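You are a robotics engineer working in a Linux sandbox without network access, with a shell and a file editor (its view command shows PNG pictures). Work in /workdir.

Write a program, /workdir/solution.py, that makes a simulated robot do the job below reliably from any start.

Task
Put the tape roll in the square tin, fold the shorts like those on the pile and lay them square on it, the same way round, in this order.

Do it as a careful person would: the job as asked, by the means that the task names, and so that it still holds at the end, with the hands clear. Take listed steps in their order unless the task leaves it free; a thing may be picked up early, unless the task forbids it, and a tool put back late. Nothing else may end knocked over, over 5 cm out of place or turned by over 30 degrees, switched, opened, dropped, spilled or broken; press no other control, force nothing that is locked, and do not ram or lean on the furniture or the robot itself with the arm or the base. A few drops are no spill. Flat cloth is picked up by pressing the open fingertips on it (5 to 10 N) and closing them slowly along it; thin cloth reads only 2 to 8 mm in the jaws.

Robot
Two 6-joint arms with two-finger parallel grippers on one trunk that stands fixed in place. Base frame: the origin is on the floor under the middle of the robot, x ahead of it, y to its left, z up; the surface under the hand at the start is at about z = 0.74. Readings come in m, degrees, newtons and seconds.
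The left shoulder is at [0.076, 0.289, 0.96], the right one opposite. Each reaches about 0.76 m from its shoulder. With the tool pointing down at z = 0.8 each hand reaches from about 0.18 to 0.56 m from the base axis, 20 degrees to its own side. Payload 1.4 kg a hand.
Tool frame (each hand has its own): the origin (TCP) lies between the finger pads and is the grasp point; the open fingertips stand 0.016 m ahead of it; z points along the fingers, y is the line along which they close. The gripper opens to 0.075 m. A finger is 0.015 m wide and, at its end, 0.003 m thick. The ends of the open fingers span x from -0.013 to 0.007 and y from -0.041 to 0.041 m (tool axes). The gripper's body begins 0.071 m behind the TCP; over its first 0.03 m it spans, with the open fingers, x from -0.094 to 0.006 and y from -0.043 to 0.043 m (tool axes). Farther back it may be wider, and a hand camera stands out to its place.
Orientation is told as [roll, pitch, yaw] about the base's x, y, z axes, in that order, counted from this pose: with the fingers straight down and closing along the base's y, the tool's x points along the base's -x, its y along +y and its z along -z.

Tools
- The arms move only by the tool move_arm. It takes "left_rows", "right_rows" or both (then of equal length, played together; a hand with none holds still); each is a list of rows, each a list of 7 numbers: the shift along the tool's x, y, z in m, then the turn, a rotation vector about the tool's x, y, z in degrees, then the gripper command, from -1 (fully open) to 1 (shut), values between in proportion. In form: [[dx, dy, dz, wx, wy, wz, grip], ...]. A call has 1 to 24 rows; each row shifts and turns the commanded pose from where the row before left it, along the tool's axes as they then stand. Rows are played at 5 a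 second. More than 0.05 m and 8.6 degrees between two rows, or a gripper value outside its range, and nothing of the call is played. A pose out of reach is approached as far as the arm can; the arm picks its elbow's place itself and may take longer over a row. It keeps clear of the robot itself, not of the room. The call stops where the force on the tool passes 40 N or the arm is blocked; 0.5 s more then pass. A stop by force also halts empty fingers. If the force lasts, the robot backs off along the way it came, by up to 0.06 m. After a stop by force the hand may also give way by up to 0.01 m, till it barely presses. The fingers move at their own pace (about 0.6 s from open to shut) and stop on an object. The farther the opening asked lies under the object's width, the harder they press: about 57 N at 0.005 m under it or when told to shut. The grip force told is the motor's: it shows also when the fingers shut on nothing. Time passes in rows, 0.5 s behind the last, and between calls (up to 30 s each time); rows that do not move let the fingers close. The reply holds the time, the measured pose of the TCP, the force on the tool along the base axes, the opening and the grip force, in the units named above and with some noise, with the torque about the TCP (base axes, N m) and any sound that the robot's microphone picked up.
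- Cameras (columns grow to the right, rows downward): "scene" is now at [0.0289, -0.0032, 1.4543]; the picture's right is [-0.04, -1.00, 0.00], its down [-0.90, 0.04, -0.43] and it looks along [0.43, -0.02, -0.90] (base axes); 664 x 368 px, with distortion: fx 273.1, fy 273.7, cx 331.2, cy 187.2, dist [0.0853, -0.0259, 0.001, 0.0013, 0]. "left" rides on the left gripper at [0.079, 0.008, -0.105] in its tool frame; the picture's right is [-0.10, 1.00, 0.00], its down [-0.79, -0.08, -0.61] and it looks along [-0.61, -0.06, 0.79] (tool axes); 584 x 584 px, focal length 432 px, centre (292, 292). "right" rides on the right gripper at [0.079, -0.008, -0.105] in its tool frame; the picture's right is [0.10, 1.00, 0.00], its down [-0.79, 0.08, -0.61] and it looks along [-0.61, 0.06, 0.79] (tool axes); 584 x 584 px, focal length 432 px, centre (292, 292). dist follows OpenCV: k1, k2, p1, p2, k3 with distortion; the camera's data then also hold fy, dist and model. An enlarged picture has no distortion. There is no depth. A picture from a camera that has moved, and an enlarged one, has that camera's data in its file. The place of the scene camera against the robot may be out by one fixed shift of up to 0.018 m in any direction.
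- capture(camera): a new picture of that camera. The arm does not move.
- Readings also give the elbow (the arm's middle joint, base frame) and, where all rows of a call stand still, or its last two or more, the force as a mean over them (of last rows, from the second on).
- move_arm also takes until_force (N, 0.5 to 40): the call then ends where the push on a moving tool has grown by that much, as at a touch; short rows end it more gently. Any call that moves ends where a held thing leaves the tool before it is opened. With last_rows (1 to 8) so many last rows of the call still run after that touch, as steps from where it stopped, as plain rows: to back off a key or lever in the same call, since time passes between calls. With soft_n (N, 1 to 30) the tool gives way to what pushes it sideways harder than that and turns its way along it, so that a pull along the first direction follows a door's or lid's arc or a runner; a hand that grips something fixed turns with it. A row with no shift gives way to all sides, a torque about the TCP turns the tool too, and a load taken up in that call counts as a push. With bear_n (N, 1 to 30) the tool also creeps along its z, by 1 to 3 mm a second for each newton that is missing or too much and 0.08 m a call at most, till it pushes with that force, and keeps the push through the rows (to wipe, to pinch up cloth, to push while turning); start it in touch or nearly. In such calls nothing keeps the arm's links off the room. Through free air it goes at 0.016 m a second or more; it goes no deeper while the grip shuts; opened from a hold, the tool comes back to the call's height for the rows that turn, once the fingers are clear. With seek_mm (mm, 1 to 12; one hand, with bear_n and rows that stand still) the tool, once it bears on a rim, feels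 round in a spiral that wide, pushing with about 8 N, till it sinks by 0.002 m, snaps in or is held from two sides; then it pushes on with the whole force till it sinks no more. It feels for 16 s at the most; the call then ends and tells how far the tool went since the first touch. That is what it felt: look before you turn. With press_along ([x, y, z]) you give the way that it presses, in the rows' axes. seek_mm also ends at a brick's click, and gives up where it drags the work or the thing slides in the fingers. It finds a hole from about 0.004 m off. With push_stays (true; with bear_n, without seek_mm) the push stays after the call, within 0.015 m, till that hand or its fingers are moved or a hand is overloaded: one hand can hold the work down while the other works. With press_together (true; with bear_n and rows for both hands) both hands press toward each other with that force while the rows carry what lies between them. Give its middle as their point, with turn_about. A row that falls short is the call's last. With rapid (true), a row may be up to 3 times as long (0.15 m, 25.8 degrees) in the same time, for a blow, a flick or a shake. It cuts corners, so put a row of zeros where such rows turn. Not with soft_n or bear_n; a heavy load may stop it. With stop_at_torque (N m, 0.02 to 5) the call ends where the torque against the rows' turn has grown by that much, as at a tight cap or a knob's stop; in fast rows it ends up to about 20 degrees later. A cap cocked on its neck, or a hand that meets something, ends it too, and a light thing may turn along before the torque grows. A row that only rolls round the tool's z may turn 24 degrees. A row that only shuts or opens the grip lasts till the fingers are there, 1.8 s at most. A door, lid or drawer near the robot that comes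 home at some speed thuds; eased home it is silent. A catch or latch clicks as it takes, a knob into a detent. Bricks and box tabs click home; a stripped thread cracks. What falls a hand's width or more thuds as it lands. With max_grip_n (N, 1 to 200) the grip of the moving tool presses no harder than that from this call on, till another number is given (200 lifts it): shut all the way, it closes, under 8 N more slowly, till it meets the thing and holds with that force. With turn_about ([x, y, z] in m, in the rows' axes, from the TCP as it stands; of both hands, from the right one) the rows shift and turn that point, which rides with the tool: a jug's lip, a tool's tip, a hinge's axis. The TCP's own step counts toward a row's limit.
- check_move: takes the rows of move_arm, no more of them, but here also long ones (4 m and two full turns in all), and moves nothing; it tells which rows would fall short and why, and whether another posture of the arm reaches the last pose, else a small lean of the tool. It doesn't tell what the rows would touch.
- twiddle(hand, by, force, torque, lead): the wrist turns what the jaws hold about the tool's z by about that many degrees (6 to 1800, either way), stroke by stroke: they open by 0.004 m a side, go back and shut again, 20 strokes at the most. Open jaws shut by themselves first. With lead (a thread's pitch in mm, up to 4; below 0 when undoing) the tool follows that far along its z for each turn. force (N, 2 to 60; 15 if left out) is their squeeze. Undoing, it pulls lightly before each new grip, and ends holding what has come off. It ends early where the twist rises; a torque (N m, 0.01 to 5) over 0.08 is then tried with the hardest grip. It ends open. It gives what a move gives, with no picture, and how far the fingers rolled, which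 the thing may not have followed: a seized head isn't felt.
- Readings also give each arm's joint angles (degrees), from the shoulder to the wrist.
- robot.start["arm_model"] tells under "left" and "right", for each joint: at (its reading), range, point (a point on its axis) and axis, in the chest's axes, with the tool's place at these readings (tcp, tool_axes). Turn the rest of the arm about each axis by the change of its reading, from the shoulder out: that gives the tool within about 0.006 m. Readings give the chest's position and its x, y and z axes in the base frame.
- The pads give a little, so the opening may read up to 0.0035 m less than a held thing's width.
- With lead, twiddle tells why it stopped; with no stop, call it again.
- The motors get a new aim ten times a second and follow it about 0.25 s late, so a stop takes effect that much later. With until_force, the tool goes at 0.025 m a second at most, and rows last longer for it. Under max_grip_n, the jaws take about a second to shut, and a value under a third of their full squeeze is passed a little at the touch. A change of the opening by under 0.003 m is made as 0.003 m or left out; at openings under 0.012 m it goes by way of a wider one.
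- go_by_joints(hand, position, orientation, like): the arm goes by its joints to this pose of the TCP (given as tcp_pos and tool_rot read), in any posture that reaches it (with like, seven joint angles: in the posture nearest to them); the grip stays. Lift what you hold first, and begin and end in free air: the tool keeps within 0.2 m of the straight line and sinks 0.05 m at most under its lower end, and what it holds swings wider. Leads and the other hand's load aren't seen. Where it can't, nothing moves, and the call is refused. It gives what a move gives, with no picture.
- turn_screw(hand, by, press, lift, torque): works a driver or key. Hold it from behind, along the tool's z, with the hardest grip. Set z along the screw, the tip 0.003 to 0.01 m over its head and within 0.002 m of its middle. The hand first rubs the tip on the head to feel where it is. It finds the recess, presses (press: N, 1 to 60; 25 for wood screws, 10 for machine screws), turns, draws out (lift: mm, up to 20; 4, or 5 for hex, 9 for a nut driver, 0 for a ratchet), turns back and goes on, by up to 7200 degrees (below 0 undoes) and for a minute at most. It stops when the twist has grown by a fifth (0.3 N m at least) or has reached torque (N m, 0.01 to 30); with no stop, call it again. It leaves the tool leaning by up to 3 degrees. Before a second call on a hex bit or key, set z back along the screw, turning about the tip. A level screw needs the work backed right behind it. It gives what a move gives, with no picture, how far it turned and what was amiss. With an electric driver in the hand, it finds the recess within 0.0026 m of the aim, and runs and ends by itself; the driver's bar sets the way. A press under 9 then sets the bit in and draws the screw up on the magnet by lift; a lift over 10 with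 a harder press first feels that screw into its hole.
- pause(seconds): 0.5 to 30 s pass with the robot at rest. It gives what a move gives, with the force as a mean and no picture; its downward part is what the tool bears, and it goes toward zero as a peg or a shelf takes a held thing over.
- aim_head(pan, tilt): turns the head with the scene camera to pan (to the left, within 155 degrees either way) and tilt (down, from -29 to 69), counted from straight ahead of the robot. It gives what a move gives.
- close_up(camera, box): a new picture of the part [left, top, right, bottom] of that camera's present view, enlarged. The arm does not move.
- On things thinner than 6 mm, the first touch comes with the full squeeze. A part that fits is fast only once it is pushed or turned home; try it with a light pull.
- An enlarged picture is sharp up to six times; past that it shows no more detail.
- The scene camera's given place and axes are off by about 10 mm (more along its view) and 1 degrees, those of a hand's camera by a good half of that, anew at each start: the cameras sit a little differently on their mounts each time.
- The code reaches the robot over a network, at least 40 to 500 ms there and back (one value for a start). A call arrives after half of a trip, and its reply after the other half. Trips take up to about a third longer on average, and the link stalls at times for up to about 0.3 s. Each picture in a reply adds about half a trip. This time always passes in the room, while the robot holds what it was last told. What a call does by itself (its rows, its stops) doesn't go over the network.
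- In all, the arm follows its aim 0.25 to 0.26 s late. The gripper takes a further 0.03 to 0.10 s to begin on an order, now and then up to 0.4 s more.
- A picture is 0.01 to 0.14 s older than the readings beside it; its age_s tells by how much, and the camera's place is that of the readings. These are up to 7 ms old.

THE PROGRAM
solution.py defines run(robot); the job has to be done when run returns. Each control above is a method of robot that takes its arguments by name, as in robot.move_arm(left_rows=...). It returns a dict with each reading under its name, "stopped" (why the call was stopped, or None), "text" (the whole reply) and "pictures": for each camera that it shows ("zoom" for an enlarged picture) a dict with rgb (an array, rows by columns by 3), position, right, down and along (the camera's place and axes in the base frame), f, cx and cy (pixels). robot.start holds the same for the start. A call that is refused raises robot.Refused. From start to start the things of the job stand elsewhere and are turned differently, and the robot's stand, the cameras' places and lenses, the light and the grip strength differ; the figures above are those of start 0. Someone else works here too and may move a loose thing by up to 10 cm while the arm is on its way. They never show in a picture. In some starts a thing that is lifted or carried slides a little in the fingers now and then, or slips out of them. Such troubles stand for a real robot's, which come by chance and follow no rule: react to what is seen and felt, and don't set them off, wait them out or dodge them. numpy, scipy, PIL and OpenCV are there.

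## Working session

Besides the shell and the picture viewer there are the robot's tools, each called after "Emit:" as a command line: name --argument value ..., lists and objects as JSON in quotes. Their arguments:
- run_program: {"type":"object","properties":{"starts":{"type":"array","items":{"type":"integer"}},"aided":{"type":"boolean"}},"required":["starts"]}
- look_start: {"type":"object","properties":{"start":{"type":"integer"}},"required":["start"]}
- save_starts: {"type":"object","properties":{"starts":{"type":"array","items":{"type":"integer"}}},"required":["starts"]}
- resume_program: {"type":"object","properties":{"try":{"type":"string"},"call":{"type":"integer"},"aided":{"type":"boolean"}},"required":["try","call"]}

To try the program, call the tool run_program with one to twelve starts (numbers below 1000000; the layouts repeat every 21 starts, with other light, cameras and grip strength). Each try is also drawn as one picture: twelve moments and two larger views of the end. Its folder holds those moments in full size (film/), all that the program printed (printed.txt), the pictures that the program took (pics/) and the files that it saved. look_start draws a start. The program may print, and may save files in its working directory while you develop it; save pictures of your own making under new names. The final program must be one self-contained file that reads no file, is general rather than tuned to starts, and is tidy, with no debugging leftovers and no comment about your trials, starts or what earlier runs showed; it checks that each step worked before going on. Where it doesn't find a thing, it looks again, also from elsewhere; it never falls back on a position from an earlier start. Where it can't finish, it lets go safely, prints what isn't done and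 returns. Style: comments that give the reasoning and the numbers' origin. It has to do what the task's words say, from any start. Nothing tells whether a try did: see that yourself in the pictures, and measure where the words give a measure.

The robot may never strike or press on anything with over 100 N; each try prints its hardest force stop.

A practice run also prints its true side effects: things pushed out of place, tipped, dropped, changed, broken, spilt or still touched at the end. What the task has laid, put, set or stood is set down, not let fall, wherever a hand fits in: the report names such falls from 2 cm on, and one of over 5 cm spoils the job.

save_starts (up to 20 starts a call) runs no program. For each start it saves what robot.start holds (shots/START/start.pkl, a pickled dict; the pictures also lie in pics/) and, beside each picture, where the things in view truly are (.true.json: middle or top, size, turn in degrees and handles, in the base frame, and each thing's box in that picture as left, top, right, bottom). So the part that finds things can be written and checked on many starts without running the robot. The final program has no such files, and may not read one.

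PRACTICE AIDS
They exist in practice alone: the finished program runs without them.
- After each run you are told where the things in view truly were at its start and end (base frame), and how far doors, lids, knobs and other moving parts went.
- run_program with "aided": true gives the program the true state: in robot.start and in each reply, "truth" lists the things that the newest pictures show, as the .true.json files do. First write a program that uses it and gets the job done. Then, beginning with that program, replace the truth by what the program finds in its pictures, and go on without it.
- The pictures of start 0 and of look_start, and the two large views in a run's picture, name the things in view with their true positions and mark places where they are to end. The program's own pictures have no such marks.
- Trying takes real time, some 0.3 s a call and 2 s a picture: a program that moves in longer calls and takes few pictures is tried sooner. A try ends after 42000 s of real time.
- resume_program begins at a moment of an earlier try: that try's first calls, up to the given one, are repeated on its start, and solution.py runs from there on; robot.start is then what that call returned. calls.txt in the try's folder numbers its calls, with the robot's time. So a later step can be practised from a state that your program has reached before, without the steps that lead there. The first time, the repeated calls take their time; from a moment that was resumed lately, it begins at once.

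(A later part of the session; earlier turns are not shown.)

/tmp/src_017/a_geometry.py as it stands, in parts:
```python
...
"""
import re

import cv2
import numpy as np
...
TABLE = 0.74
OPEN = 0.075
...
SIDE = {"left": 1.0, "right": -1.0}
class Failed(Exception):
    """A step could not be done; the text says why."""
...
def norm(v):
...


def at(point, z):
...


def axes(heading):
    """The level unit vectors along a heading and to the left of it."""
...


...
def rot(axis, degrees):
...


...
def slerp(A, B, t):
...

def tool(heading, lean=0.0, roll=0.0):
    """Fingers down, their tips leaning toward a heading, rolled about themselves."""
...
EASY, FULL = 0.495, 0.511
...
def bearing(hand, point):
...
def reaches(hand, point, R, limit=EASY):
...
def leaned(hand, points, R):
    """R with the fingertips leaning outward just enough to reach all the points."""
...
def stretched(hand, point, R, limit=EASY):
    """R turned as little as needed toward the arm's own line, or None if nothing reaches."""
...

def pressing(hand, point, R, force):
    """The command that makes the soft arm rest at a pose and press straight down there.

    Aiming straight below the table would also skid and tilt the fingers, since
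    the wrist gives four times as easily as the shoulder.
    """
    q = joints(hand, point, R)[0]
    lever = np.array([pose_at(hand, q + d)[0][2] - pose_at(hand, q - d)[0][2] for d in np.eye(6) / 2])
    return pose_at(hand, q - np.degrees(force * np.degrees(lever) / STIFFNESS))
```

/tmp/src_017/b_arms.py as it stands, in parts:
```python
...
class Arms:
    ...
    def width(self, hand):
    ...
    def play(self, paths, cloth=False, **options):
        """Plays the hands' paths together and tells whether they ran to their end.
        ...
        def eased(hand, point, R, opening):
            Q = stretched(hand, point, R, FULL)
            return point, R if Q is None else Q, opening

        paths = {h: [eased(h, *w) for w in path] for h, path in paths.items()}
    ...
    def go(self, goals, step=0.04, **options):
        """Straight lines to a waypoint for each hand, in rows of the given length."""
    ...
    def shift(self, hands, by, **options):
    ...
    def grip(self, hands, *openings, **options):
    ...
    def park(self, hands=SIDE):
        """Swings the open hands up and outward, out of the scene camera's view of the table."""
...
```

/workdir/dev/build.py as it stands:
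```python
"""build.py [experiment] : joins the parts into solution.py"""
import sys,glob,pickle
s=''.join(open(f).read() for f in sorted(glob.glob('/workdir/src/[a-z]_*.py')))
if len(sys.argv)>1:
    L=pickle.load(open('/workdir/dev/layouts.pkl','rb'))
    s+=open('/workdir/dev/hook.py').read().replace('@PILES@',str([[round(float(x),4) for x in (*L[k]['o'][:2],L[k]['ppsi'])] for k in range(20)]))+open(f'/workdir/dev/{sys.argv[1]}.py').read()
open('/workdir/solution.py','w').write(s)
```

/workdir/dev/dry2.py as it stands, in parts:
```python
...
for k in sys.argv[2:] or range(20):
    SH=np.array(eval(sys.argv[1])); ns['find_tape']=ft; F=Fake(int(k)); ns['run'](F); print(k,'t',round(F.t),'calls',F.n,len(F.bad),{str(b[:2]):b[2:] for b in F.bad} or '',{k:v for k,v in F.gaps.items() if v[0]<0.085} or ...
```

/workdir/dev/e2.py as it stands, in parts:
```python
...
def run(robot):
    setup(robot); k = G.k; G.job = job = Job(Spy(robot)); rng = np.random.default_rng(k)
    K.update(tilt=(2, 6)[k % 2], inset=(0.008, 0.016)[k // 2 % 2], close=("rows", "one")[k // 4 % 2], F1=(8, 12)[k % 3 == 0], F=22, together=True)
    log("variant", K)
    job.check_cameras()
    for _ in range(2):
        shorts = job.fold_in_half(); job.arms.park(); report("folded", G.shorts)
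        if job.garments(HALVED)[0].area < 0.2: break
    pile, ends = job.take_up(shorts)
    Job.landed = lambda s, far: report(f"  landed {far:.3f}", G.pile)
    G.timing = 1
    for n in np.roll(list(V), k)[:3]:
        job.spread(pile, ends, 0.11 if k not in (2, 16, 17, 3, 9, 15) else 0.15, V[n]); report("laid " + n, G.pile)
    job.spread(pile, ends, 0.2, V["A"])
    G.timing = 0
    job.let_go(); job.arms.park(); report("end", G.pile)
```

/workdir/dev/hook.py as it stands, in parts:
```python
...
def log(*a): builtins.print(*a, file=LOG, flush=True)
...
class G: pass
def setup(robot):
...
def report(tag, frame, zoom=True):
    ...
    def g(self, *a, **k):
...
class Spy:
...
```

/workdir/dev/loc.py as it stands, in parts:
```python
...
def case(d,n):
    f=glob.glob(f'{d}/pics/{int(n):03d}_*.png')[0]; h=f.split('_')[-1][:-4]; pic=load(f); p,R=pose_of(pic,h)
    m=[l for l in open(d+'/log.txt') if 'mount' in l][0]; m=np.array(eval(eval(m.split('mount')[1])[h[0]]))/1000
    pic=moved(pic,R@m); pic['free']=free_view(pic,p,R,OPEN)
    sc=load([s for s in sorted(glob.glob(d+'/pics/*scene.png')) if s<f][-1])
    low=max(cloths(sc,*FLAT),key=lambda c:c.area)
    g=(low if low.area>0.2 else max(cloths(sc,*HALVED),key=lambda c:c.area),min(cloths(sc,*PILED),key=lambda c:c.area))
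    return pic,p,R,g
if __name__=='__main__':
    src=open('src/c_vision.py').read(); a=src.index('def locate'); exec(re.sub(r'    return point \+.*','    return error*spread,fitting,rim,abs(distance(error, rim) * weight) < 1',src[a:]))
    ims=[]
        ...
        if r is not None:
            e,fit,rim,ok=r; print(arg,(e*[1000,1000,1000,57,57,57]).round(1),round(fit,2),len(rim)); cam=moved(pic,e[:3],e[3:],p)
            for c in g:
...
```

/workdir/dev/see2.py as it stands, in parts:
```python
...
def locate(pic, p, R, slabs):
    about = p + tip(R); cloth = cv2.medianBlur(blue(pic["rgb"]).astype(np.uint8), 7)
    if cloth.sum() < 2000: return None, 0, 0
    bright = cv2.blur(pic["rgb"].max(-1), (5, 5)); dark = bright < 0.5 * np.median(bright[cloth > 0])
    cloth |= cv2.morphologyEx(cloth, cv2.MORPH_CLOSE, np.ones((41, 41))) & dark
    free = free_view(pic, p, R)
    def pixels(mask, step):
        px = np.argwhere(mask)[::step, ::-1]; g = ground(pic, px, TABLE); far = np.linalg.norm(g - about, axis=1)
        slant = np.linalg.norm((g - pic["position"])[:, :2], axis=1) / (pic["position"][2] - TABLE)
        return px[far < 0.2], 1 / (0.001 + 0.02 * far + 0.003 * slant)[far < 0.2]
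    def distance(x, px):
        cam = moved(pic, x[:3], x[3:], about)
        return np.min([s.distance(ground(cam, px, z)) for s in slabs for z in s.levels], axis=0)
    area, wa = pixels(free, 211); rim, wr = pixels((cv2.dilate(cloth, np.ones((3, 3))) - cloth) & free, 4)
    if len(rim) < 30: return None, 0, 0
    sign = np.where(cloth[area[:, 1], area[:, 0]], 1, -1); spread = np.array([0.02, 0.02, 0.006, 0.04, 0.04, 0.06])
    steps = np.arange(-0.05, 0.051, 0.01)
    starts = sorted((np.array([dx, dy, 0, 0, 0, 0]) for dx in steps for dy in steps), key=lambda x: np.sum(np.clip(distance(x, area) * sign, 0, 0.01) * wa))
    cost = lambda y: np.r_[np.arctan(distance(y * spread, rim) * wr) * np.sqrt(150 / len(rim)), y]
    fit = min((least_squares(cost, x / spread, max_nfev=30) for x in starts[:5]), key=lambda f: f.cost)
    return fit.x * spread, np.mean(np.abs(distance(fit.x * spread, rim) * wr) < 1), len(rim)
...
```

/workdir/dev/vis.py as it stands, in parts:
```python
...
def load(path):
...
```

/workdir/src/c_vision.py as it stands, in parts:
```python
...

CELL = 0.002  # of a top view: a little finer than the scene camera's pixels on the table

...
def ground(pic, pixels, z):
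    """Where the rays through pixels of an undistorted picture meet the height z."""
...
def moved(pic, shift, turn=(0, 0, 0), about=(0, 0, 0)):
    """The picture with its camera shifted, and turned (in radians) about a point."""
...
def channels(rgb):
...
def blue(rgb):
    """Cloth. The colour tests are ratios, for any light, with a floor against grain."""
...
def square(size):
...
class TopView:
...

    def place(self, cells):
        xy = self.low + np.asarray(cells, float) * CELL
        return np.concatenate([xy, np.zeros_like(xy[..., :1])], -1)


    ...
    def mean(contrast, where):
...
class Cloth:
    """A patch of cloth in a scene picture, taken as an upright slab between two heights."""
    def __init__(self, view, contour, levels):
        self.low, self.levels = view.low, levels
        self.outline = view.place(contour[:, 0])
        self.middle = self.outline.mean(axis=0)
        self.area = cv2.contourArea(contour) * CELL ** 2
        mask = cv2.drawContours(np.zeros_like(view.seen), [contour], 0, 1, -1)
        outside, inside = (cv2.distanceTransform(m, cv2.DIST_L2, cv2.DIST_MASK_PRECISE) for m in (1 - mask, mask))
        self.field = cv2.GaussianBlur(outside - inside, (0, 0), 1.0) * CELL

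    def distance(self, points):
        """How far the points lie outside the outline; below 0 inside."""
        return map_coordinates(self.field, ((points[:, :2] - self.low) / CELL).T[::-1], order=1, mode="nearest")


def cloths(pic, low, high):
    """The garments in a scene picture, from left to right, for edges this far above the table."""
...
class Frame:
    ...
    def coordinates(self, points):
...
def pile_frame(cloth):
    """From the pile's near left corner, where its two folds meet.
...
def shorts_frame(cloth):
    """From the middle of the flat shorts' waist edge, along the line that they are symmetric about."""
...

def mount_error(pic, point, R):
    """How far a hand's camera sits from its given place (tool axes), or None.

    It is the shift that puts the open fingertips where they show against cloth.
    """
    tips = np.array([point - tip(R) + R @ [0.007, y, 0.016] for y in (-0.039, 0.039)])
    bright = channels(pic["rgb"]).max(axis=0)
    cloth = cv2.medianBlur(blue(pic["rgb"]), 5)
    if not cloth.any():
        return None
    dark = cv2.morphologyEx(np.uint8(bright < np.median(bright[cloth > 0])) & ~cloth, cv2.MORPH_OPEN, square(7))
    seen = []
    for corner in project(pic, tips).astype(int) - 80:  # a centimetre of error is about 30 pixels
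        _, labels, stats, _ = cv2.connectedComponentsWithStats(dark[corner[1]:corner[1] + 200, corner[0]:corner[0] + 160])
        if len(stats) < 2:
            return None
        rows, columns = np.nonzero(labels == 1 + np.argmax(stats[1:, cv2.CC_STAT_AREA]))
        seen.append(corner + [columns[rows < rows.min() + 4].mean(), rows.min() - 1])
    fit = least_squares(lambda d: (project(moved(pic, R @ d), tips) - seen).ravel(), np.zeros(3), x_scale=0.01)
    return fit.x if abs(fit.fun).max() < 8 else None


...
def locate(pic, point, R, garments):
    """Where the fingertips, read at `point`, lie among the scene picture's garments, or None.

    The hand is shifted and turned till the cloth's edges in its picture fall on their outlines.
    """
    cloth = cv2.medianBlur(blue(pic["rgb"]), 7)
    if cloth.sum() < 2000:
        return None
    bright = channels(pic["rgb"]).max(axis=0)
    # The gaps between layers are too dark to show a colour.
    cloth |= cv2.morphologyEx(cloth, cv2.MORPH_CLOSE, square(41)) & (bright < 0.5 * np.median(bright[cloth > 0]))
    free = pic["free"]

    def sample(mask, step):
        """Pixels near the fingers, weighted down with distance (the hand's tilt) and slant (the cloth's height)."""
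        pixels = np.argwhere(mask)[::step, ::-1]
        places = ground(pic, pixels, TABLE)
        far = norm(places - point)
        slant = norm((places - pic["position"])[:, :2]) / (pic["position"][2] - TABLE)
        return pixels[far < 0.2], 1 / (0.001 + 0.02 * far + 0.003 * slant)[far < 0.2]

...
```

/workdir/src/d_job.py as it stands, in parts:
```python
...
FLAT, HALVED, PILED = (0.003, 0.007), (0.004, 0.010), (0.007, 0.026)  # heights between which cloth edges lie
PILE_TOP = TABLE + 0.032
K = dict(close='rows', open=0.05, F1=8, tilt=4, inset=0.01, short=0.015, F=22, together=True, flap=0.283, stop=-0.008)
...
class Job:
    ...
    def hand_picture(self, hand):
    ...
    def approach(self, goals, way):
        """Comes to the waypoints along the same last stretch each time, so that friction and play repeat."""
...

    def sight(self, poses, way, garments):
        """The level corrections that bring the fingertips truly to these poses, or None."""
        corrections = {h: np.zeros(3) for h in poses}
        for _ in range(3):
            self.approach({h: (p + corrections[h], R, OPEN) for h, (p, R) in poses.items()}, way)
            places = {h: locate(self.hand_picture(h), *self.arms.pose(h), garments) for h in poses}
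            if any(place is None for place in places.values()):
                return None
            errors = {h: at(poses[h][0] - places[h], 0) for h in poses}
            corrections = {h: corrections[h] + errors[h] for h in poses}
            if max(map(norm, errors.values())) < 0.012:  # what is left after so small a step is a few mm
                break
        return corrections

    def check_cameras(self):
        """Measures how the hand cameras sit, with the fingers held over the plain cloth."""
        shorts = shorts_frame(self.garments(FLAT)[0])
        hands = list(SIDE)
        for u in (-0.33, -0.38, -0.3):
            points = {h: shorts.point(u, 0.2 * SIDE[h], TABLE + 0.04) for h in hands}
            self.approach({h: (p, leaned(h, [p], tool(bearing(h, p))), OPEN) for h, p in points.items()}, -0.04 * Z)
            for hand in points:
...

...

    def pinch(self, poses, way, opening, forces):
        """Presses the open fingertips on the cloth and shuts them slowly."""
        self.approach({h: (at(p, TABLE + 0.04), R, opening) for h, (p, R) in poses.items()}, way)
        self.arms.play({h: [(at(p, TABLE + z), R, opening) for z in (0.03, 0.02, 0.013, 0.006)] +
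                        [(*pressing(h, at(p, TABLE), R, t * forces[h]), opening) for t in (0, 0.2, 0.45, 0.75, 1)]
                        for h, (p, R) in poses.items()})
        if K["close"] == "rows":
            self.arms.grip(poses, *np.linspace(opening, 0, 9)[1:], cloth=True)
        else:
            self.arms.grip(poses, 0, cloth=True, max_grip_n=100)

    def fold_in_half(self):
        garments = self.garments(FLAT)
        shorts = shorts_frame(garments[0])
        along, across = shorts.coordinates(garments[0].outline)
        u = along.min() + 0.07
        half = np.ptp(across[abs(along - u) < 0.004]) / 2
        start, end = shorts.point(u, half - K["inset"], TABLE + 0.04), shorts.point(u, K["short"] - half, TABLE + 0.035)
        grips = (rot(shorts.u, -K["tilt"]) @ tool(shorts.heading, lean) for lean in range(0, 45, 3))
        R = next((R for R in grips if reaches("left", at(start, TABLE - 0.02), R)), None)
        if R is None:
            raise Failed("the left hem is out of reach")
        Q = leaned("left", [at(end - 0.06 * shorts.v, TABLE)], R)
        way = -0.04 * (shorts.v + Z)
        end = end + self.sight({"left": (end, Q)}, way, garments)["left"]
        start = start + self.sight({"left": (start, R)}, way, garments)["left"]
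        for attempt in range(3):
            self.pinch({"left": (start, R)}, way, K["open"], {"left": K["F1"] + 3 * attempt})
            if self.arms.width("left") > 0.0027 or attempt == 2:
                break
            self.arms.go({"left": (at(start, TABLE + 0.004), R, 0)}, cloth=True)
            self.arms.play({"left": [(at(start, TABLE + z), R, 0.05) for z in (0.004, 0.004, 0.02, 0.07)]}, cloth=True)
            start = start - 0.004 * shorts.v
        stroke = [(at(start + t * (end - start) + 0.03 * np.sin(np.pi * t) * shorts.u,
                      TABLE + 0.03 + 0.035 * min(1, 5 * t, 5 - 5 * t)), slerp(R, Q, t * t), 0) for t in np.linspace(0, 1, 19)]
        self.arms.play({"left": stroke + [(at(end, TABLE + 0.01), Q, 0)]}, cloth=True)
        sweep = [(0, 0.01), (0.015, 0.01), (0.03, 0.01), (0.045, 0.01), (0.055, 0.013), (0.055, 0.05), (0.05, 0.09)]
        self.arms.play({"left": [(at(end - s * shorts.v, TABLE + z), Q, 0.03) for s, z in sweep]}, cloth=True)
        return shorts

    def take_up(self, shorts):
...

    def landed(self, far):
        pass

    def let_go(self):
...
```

```bash
cd /workdir && python - <<'E'
s=open('src/c_vision.py').read()
s=s.replace("self.low, self.levels = view.low, levels","self.view, self.levels = view, levels")
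s=s.replace("mask = cv2.drawContours(np.zeros_like(view.seen), [contour], 0, 1, -1)","self.mask = mask = cv2.drawContours(np.zeros_like(view.seen), [contour], 0, 1, -1)")
s=s.replace('''((points[:, :2] - self.low) / CELL).T[::-1], order=1, mode="nearest")
''','''self.view.cell(points).T[::-1], order=1, mode="nearest")
''')
s=s.replace('''    def place(self, cells):''','''    def cell(self, points):
        return (np.asarray(points)[..., :2] - self.low) / CELL

    def place(self, cells):''')
s=s.replace('''def mount_error(''','''def with_hems(cloth, shorts):
    """The shorts' patch, with the legs continued to their full length where the robot's dark plate hides them."""
    view = cloth.view
    bright = channels(view.rgb).min(axis=0)
    hidden = np.uint8(bright < 0.5 * np.median(bright[cv2.dilate(cloth.mask, square(21)) > cloth.mask]))
    hidden = cv2.dilate(cv2.morphologyEx(hidden & ~blue(view.rgb), cv2.MORPH_OPEN, square(11)), square(9))
    rows, columns = np.indices(hidden.shape)
    u, v = shorts.coordinates(view.place(np.stack([columns, rows], -1)))
    mask = cloth.mask.copy()
    strips = np.round(v / CELL)
    legs = np.unique(strips[(mask > 0) & (cv2.dilate(hidden, square(7)) > 0)])
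    mask[(hidden > 0) & np.isin(strips, legs) & (u > -LENGTH) & (u < -LENGTH / 2)] = 1
    return Cloth(view, max(cv2.findContours(mask, cv2.RETR_EXTERNAL, cv2.CHAIN_APPROX_NONE)[0], key=len), cloth.levels)


def mount_error(''')
s=s.replace("CELL = 0.002 ","LENGTH = 0.473  # of the shorts, from the waist edge to the hems\nCELL = 0.002 ")
s=s.replace("cv2.MORPH_CLOSE, square(41))","cv2.MORPH_CLOSE, square(121))")
a=s.index("    def sample(mask, step):"); 
s=s[:a]+'''    def sample(mask, spacing):
        """Pixels evenly spaced on the table. Slant (the cloth's height) and distance make them less sure."""
        pixels = np.argwhere(mask)[:, ::-1]
        places = ground(pic, pixels, TABLE)
        far = norm(places - point)
        slant = norm((places - pic["position"])[:, :2]) / (pic["position"][2] - TABLE)
        keep = np.unique(np.round(places / spacing) @ [1e5, 1, 0], return_index=True)[1]
        keep = keep[far[keep] < 0.22]
        return pixels[keep], 1 / (0.0015 + 0.002 * slant + 0.005 * far)[keep]

    spread = np.array([0.02, 0.02, 0.005, 0.04, 0.04, 0.06])  # the likely errors, in m and radians

    def distance(error, pixels):
        camera = moved(pic, *np.split(error * spread, 2), point)
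        return np.min([g.distance(ground(camera, pixels, z)) for g in garments for z in g.levels], axis=0)

    (area, area_weight), (rim, weight) = sample(free, 0.012), sample((cv2.dilate(cloth, square(3)) - cloth) & free, 0.005)
    if len(rim) < 25:
        return None
    sign = np.where(cloth[area[:, 1], area[:, 0]], 1, -1)
    steps = np.arange(-3, 3.1, 0.5)
    guesses = sorted((np.array([x, y, 0, 0, 0, 0]) for x in steps for y in steps),
                     key=lambda error: np.clip(distance(error, area) * sign, 0, 0.01) @ area_weight)

    def misfit(error):
        """Neighbours on an edge err alike, so each counts half; the arctangent mutes strays."""
        return np.r_[np.arctan(distance(error, rim) * weight / 2), error]

    error = min((least_squares(misfit, guess, max_nfev=30) for guess in guesses[:6]), key=lambda f: f.cost).x
    fitting = np.mean(abs(distance(error, rim) * weight) < 1.5)
    return point + (error * spread)[:3] if fitting > 0.75 else None
'''
open('src/c_vision.py','w').write(s)

s=open('src/d_job.py').read()
a=s.index("    def sight("); b=s.index("    def check_cameras")
s=s[:a]+'''    def sight(self, poses, way, garments):
        """The level corrections that bring the fingertips truly to these poses."""
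        corrections = {h: np.zeros(3) for h in poses}
        poses = dict(poses)
        for _ in range(5):
            self.approach({h: (p + corrections[h], R, OPEN) for h, (p, R) in poses.items()}, way)
            for hand, (point, R) in list(poses.items()):
                pic = self.hand_picture(hand)
                place = locate(pic, *self.arms.pose(hand), garments)
                if place is None:
                    poses[hand] = (point - 0.035 * pic["along"], R)  # stand back for a wider view
                    continue
                corrections[hand] += at(point - place, 0)
                if norm(at(point - place, 0)) < 0.018:  # what is left after so small a step is a few mm
                    del poses[hand]
            if not poses:
                return corrections
        raise Failed("the hand cameras don't show the cloth where the scene camera saw it")

'''+s[b:]
a=s.index("    def pinch(")
s=s[:a]+'''    def pinch(self, poses, way, opening, forces):
        """Presses the open fingertips on the cloth and shuts them slowly."""
        self.approach({h: (at(p, TABLE + 0.04), R, opening) for h, (p, R) in poses.items()}, way)
        self.arms.play({h: [(at(p, TABLE + z), R, opening) for z in (0.03, 0.02, 0.013, 0.006)] +
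                        [(*pressing(h, at(p, TABLE), R, t * forces[h]), opening) for t in (0, 0.2, 0.45, 0.75, 1)]
                        for h, (p, R) in poses.items()})
        self.arms.grip(poses, *np.linspace(opening, 0.013, K["rows"])[1:], 0.006, 0, cloth=True)

    def unpinch(self, hands, opening):
        """Lets go of a ridge on the table without dragging it."""
        self.arms.play({h: [(at(self.arms.pose(h)[0], TABLE + z), self.arms.pose(h)[1], w) for z, w in
                            ((0.004, 0), (0.012, 0), (0.012, 0.02), (0.012, opening), (0.025, opening), (0.07, opening))]
                        for h in hands}, cloth=True)

    def fold_in_half(self):
        flat, pile = self.garments(FLAT)
        shorts = shorts_frame(flat)
        garments = with_hems(flat, shorts), pile
        along, across = shorts.coordinates(garments[0].outline)
        u = along.min() + 0.07
        half = np.ptp(across[abs(along - u) < 0.004]) / 2 - K["inset"]
        start, end = shorts.point(u, half, TABLE + 0.04), shorts.point(u - 0.008, K["short"] - half, TABLE + 0.035)
        grips = (rot(shorts.u, -K["tilt"]) @ tool(shorts.heading, lean) for lean in range(0, 45, 3))
        R = next((R for R in grips if reaches("left", at(start, TABLE - 0.02), R)), None)
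        if R is None:
            raise Failed("the left hem is out of reach")
        Q = leaned("left", [at(end - 0.06 * shorts.v, TABLE)], R)
        way = -0.04 * (shorts.v + Z)
        end = end + self.sight({"left": (end, Q)}, way, garments)["left"]
        start = start + self.sight({"left": (start, R)}, way, garments)["left"]
        for attempt in range(3):
            self.pinch({"left": (start - 0.005 * attempt * shorts.v, R)}, way, 0.05, {"left": 10 + 2 * attempt})
            if self.arms.width("left") > 0.0017:
                break
            self.unpinch(["left"], 0.05)
        deeper = (start - self.arms.pose("left")[0]) @ shorts.v * shorts.v
        start, end = start - deeper, end + deeper
        stroke = [(at(start + t * (end - start) + 0.03 * np.sin(np.pi * t) * shorts.u,
                      TABLE + 0.03 + 0.035 * min(1, 5 * t, 5 - 5 * t)), slerp(R, Q, t * t), 0) for t in np.linspace(0, 1, 19)]
        self.arms.play({"left": stroke + [(at(end, TABLE + 0.01), Q, 0)]}, cloth=True)
        sweep = [(0, 0.01), (0.015, 0.01), (0.03, 0.01), (0.045, 0.01), (0.055, 0.013), (0.055, 0.05), (0.05, 0.09)]
        self.arms.play({"left": [(at(end - s * shorts.v, TABLE + z), Q, 0.03) for s, z in sweep]}, cloth=True)
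        return shorts

    def take_up(self, shorts):
        halved, pile = self.garments(HALVED)
        garments = with_hems(halved, shorts), pile
        pile = pile_frame(pile)
        along, across = shorts.coordinates(garments[0].outline)
        u = -K["flap"]
        fold, seam = across[abs(along - u - 0.05) < 0.02].max(), across[abs(along - u - 0.02) < 0.004].min()
        points = {"left": shorts.point(u, fold - 0.047, TABLE + 0.045), "right": shorts.point(u, seam + 0.045, TABLE + 0.045)}
        stances = sorted(((yaw, lean) for yaw in range(0, 46, 5) for lean in range(26, 39, 2)), key=lambda s: 1.5 * s[0] + s[1])
        holds = {}
        for h, p in points.items():
            grips = (tool(shorts.heading - SIDE[h] * (90 - yaw), lean) for yaw, lean in stances)
            holds[h] = (p, next(R for R in grips if reaches(h, at(p, TABLE), R, 0.5)))
        ends = {h: (pile.point(K["stop"], 0.004 + shorts.coordinates(p)[1] - fold, PILE_TOP + 0.045),
                    rot(Z, pile.heading - shorts.heading) @ R) for h, (p, R) in holds.items()}
        views = {h: p + 0.04 * (pile.u + SIDE[h] * pile.v) for h, (p, _) in ends.items()}
        fix = self.sight({h: (p, pitched(h, p, ends[h][1], pile.v, 55)) for h, p in views.items()}, -0.05 * (pile.u + Z), garments)
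        ends = {h: (p + fix[h], R) for h, (p, R) in ends.items()}
        self.arms.shift(SIDE, 0.06 * Z)
        way = 0.03 * shorts.v - 0.04 * Z
        fix = self.sight({h: (p - 0.1 * shorts.u + 0.04 * SIDE[h] * shorts.v + 0.015 * Z, R) for h, (p, R) in holds.items()}, way, garments)
        holds = {h: (p + fix[h], R) for h, (p, R) in holds.items()}
        thin = SIDE
        for attempt in range(3):
            if attempt:
                self.unpinch(thin, OPEN)
            self.pinch({h: holds[h] for h in thin}, way, OPEN, {"left": K["FL"] + 4 * attempt, "right": K["F"] + 3 * attempt})
            thin = [h for h in SIDE if self.arms.width(h) < 0.0053]
            if not thin:
                break
        self.arms.go({h: (at(p, TABLE + 0.08), R, 0) for h, (p, R) in holds.items()}, step=0.03, cloth=True)
        return pile, ends

    def spread(self, pile, ends, ahead, throw):
        span = norm(ends["left"][0] - ends["right"][0])

        def pose(hand, s, height, lead=0):
            point = at(ends[hand][0] + s * pile.u, PILE_TOP + height)
            if hand == "right":
                point += lead * pile.u + (span - np.sqrt(span ** 2 - lead ** 2)) * pile.v
            return point, pitched(hand, point, ends[hand][1], pile.v, np.interp(height, [0.02, 0.12], [55, 70])), 0

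        far = next(s for s in np.arange(ahead, -0.1, -0.005)
                   if all(pose(h, s + w[0], *w[1:])[1] is not None for h in SIDE for w in throw[::-1]))
        swing = {h: [pose(h, far + s, height, lead) for s, height, lead in throw] for h in SIDE}
        for h in SIDE:
            R = swing[h][-2][1]
            swing[h] = [(p, R if reaches(h, p, R) else Q, 0) for p, Q, _ in swing[h][:-1]] + swing[h][-1:]
        paths = {}
        for h in SIDE:
            (p, R, _), (q, Q, _) = self.arms.aim[h], swing[h][0]
            paths[h] = [(at(p + (q - p) * t ** 2.5, p[2] + (q[2] - p[2]) * min(1, 1.6 * t)), slerp(R, Q, min(1, 1.4 * t)), 0)
                        for t in np.sin(np.linspace(0, np.pi / 2, 19)[1:])]
        self.arms.play(paths, cloth=True)
        self.robot.pause(seconds=0.5)
        self.arms.play({h: swing[h][1:] for h in SIDE}, cloth=True, rapid=True)
        self.landed(far)
        _, height, lead = throw[-1]
        self.arms.play({h: [pose(h, far * t, 0.018 + (height - 0.018) * t ** 1.3, lead * t) for t in np.linspace(1, 0, 10)[1:]]
                        for h in SIDE}, cloth=True)

'''+s[s.index("    def landed("):]
import re
s=re.sub(r"K = dict\(.*","K = dict(rows=8, tilt=3, inset=0.012, short=0.003, F=22, FL=16, flap=0.283, stop=-0.008)",s)
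open('src/d_job.py','w').write(s)
s=open('src/a_geometry.py').read()
s=s.replace('''def pressing(''','''def pitched(hand, point, R, axis, most):
    """R with the fingertips swung forward: less so close to the robot, and more in line with the arm far out."""
    near = (rot(axis, -pitch) @ R for pitch in np.arange(most, 20, -2))
    far = (stretched(hand, point, rot(axis, -most) @ R, limit) for limit in (0.492, 0.497, 0.502, 0.506))
    return next(chain((Q for Q in near if reaches(hand, point, Q, 0.492)), (Q for Q in far if Q is not None)), None)


def pressing(''').replace("import re\n","import re\nfrom itertools import chain\n")
open('src/a_geometry.py','w').write(s)
s=open('dev/loc.py').read()
s=s.replace("    return pic,p,R,g","    f=shorts_frame(max(cloths(load(sorted(glob.glob(d+'/pics/*scene.png'))[1]),*FLAT),key=lambda c:c.area))\n    return pic,p,R,(with_hems(g[0],f),g[1])").replace("weight) < 1'","weight) < 1.5'")
open('dev/loc.py','w').write(s)
E
time python dev/loc.py 018s67:75 018s75:72 018s70:58 018s70:63 018s70:68 018s75:58 018s75:62 018s75:61 018s72:74 018s72:83 018s72:84 018s67:64
```

```text
018s70:58 [ 9.2  0.7  0.1  1.9  0.  -3.4] 0.95 59
018s70:63 [ 3.6 -2.1  1.5  2.6  1.3 -1.3] 0.98 80
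018s70:68 [ 7.   2.2  0.3  2.   0.3 -3.2] 0.98 56
018s75:58 [-14.7 -11.6  -0.3  -0.1   0.2   1.4] 0.97 58
018s75:62 [-10.6   0.4  -0.6  -0.2   0.7   0. ] 0.89 65
018s75:61 [-23.5 -14.2   0.1  -1.2  -0.2   0.7] 1.0 80
018s72:74 [-34.7   3.9   0.4  -1.    3.5   4.4] 1.0 77
018s72:83 [-6.5  5.1  0.4 -0.3  2.5  2.9] 0.66 56
018s67:64 [-27.7 -12.3  -0.5   0.6   0.1  -1.7] 1.0 63
real	0m6.460s
user	0m7.707s
sys	0m0.836s
```

View /workdir/m0.png

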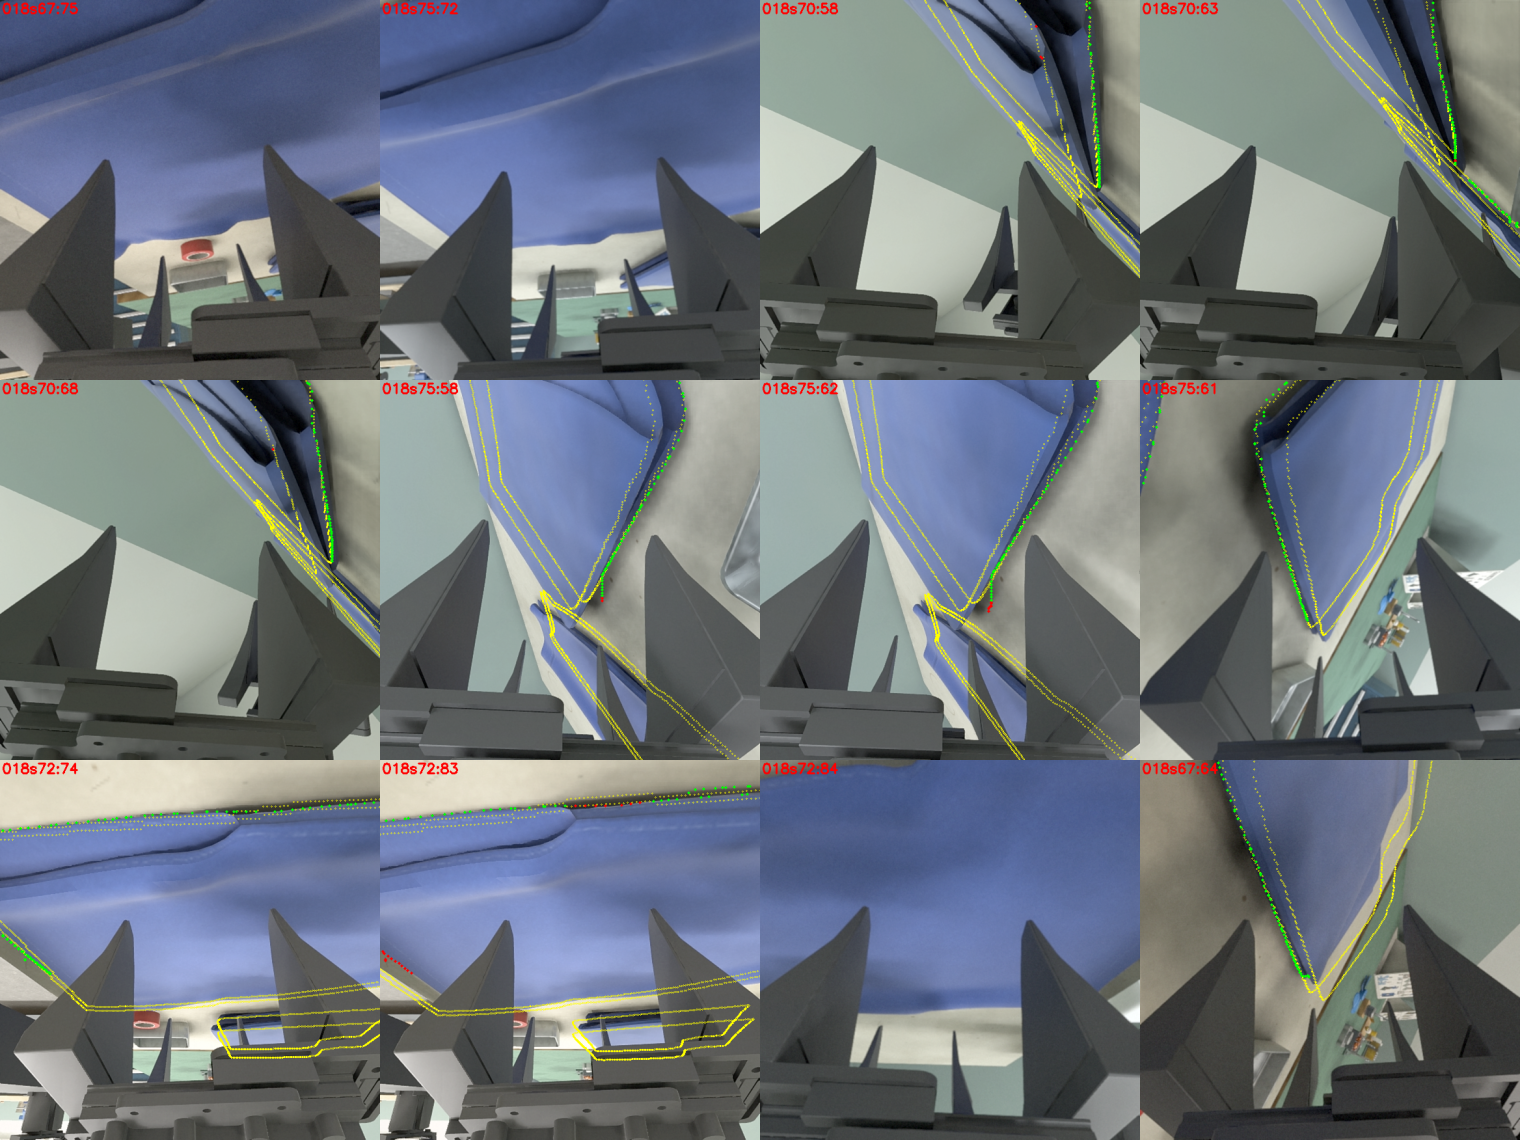

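```bash
cd /workdir && python - <<'E'
s=open('src/c_vision.py').read()
a=s.index("    cloth |= cv2.morphologyEx(cloth, cv2.MORPH_CLOSE"); b=s.index('    free = pic["free"]')
s=s[:a]+'''    dark = bright < 0.5 * np.median(bright[cloth > 0])
    cloth |= cv2.morphologyEx(cloth, cv2.MORPH_CLOSE, square(31)) & dark
    patches = cv2.connectedComponents(1 - cloth)[1]
    cloth |= (np.bincount(patches.ravel(), dark.ravel() - 0.9) > 0)[patches]
'''+s[b:]
s=s.replace('''    guesses = sorted((np.array([x, y, 0, 0, 0, 0]) for x in steps for y in steps),
                     key=lambda error: np.clip(distance(error, area) * sign, 0, 0.01) @ area_weight)
''','''    guess = min((np.array([x, y, 0, 0, 0, 0]) for x in steps for y in steps),
                key=lambda error: np.clip(distance(error, area) * sign, 0, 0.01) @ area_weight + error @ error)
''')
s=s.replace('''    error = min((least_squares(misfit, guess, max_nfev=30) for guess in guesses[:6]), key=lambda f: f.cost).x
    fitting = np.mean(abs(distance(error, rim) * weight) < 1.5)
    return point + (error * spread)[:3] if fitting > 0.75 else None
''','''    fit = min((least_squares(misfit, guess + [x, y, 0, 0, 0, 0], max_nfev=25) for x in (-1.5, 0, 1.5) for y in (-1, 0, 1)),
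              key=lambda f: f.cost)
    fitting = np.mean(abs(distance(fit.x, rim) * weight) < 1.5)
    doubt = np.sqrt(np.diag(np.linalg.inv(fit.jac.T @ fit.jac))) * spread  # large along a lone straight edge
    return point + (fit.x * spread)[:3] if fitting > 0.75 and doubt[:2].max() < 0.009 else None
''')
open('src/c_vision.py','w').write(s)
s=open('dev/loc.py').read()
s=s.replace("return error*spread,fitting,rim,abs(distance(error, rim)","return fit.x*spread,(round(fitting,2),*(doubt[:2]*1000).round()),rim,abs(distance(fit.x, rim)").replace("round(fit,2)","*fit")
open('dev/loc.py','w').write(s)
E
time python dev/loc.py  018s70:58 018s70:63 018s70:68 018s75:58 018s75:62 018s75:61 018s72:74 018s72:83 018s72:75 018s67:64 018s67:60 018s67:26 018s70:18 018s70:22 018s70:25 018s72:14 018s72:18  018s72:22
cat > dev/e3.py <<'E'
V = dict(U=[(-.22, .32, 0), (-.09, .28, 0), (0, .32, 0), (0, .175, 0), (0, .045, 0)],
         L=[(-.22, .32, 0), (-.09, .28, 0), (0, .32, .02), (0, .18, .045), (0, .045, .05)],
         D=[(-.24, .31, 0), (-.11, .305, 0), (-.005, .335, 0), (0, .19, 0), (0, .045, 0)],
         C=[(-.2, .315, 0), (-.1, .315, 0), (0, .315, .02), (0, .175, .045), (0, .05, .05)])
def run(robot):
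    setup(robot); k = G.k; G.job = job = Job(Spy(robot))
    K.update(rows=(7, 14)[k % 2], tilt=(2, 4)[k // 2 % 2])
    log("variant", K["rows"], K["tilt"])
    job.check_cameras()
    for _ in range(2):
        shorts = job.fold_in_half(); job.arms.park(); report("folded", G.shorts)
        if job.garments(HALVED)[0].area < 0.2: break
    pile, ends = job.take_up(shorts)
    Job.landed = lambda s, far: report(f"  landed {far:.3f}", G.pile)
    for n in np.roll(list(V), k)[:2]:
        job.spread(pile, ends, 0.12 if k not in (2, 16, 17, 3, 9, 15) else 0.22, V[n]); report("laid " + n, G.pile)
    job.spread(pile, ends, 0.22, V["U"])
    job.let_go(); job.arms.park(); report("end", G.pile)
E
sed -i 's/v\[0\]<0.085/v[0]<0.045/' dev/dry2.py; python dev/build.py e3 && python dev/dry2.py "-0.015,0.015,0" | tr '\n' ';'
```

```text
018s70:58 [ 8.6  4.3  0.6  0.9  0.4 -2.4] 0.97 3.0 7.0 58
018s70:63 [ 1.4  2.8  1.9  2.3  1.2 -0.7] 0.97 3.0 6.0 79
018s70:68 [10.  -7.3 -0.3  1.4  0.3 -2.5] 0.98 3.0 7.0 58
018s75:58 [-13.1  -3.1   0.2  -0.6  -0.    1.6] 0.95 2.0 7.0 60
018s75:62 [-13.9 -10.6  -1.   -0.1   0.2   1.8] 1.0 2.0 5.0 65
018s75:61 [-18.7 -13.1  -1.6   0.4   0.7   0.7] 1.0 2.0 1.0 82
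018s72:74 [-34.8   4.2   0.4  -1.    3.6   4.7] 1.0 4.0 1.0 75
018s72:83 [-35.9   5.8   1.4  -1.1   3.5   4.8] 1.0 6.0 1.0 52
018s67:64 [-27.7 -12.3  -0.5   0.6   0.1  -1.7] 1.0 3.0 7.0 63
018s67:60 [-22.8   1.2  -0.6   0.3  -0.1  -1.2] 0.95 3.0 7.0 62
018s67:26 [-18.4 -13.7   0.8  -0.1  -0.   -4. ] 1.0 1.0 1.0 57
018s70:18 [21.8  2.9  0.6 -0.  -0.2  0.7] 1.0 7.0 2.0 45
018s70:22 [ 36.5 -11.2   1.6   0.3  -0.6   2.3] 1.0 4.0 1.0 44
018s70:25 [ 38.6 -11.5  -0.2  -0.1  -0.3   1.8] 0.98 1.0 1.0 54
0 t 104 calls 46 0  ;1 t 105 calls 45 0  ;2 t 104 calls 45 0  ;3 t 109 calls 46 0  ;4 t 102 calls 45 0  ;5 t 105 calls 45 0  ;6 t 104 calls 46 0  ;7 t 103 calls 45 0  ;8 t 101 calls 45 0  ;9 t 110 calls 46 0  ;10 t 103 calls 45 0  ;11 t 105 calls 45 0  ;12 t 103 calls 46 2 {"('l', ['sight', 'approach', 'travel'])": (np.float64(0.554), array([ 24., -14.,  82.])), "('l', ['sight', 'approach', 'go'])": (np.float64(0.529), array([ 13., -12.,  84.]))} ;13 t 107 calls 45 0  ;14 t 103 calls 45 0  ;15 t 109 calls 46 0  ;16 t 109 calls 46 0  ;17 t 108 calls 46 0  ;18 t 104 calls 46 0  ;19 t 105 calls 45 0  ;Traceback (most recent call last):
  File "/workdir/dev/loc.py", line 17, in <module>
    d,n=arg.split(':'); pic,p,R,g=case('runs/'+d.replace('s','_start'),n); r=locate(pic,p,R,g); im=np.uint8(255*(pic['rgb']/255)**0.7)
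                                  ~~~~^^^^^^^^^^^^^^^^^^^^^^^^^^^^^^^^^^^
  File "/workdir/dev/loc.py", line 5, in case
    f=glob.glob(f'{d}/pics/{int(n):03d}_*.png')[0]; h=f.split('_')[-1][:-4]; pic=load(f); p,R=pose_of(pic,h)
      ~~~~~~~~~~~~~~~~~~~~~~~~~~~~~~~~~~~~~~~~~^^^
IndexError: list index out of range

real	0m8.202s
user	0m9.868s
sys	0m0.842s
```

```bash
cd /workdir && python - <<'E'
s=open('src/b_arms.py').read()
s=s.replace('''            Q = stretched(hand, point, R, FULL)
            return point, R if Q is None else Q, opening
''','''            for short in np.arange(0, 0.08, 0.005):
                nearer = point - short * axes(bearing(hand, point))[0]
                Q = stretched(hand, nearer, R, FULL)
                if Q is not None:
                    return nearer, Q, opening
            return point, R, opening
''')
open('src/b_arms.py','w').write(s)
s=open('src/d_job.py').read()
s=s.replace('self.sight({"left": (end, Q)}','self.sight({"left": (end - 0.025 * shorts.u, Q)}').replace('self.sight({"left": (start, R)}','self.sight({"left": (start - 0.03 * shorts.u, R)}')
s=s.replace("p + 0.04 * (pile.u + SIDE[h] * pile.v)","p + 0.03 * pile.u + 0.045 * SIDE[h] * pile.v").replace("-0.05 * (pile.u + Z)","-0.04 * (pile.u + Z)")
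open('src/d_job.py','w').write(s)
E
python dev/build.py e3 && python dev/dry2.py "-0.02,0.02,0" 12 6 9| tr '\n' ';'; python dev/dry2.py "0.02,-0.02,0" 9 15 16 13 2| tr '\n' ';'
cat > dev/logs.sh <<'E'
r=$1; shift; for d in $(ls -d runs/${r}_start* | sort -t t -k3 -n); do echo -n "== ${d##*start} "; grep -vE "${1:-locate \(|mount}" $d/log.txt | sed -E 's/stopped in //; s/ hand\): the held thing.*/)/; s/^pile ([0-9]+).*/L\1/; s/ r=\[[^]]*\] F=\[[^]]*\]//g; s/'"'"'//g' | tr -s ' ' | cut -c1-190 | tr '\n' '|' | sed -E 's/\|( ?(landed|laid|end|folded))/\n\1/g'; echo; done
E
```

```text
12 t 103 calls 46 0  ;6 t 104 calls 46 0  ;9 t 109 calls 46 0  ;9 t 108 calls 45 3 {"('r', ['let_go'])": (np.float64(0.139), array([   4.,   52., -131.]))} {'spread': (0.038, 'body', 'body', 8, 9), 'let_go/grip': (0.038, 'body', 'body', 0, 1), 'let_go': (0.021, 'wr', 'up', 4, 5)};15 t 108 calls 46 0  {'spread': (0.041, 'body', 'body', 9, 10), 'let_go/grip': (0.041, 'body', 'body', 0, 1)};16 t 105 calls 45 0  ;13 t 107 calls 45 0  ;2 t 103 calls 45 0  ;
```

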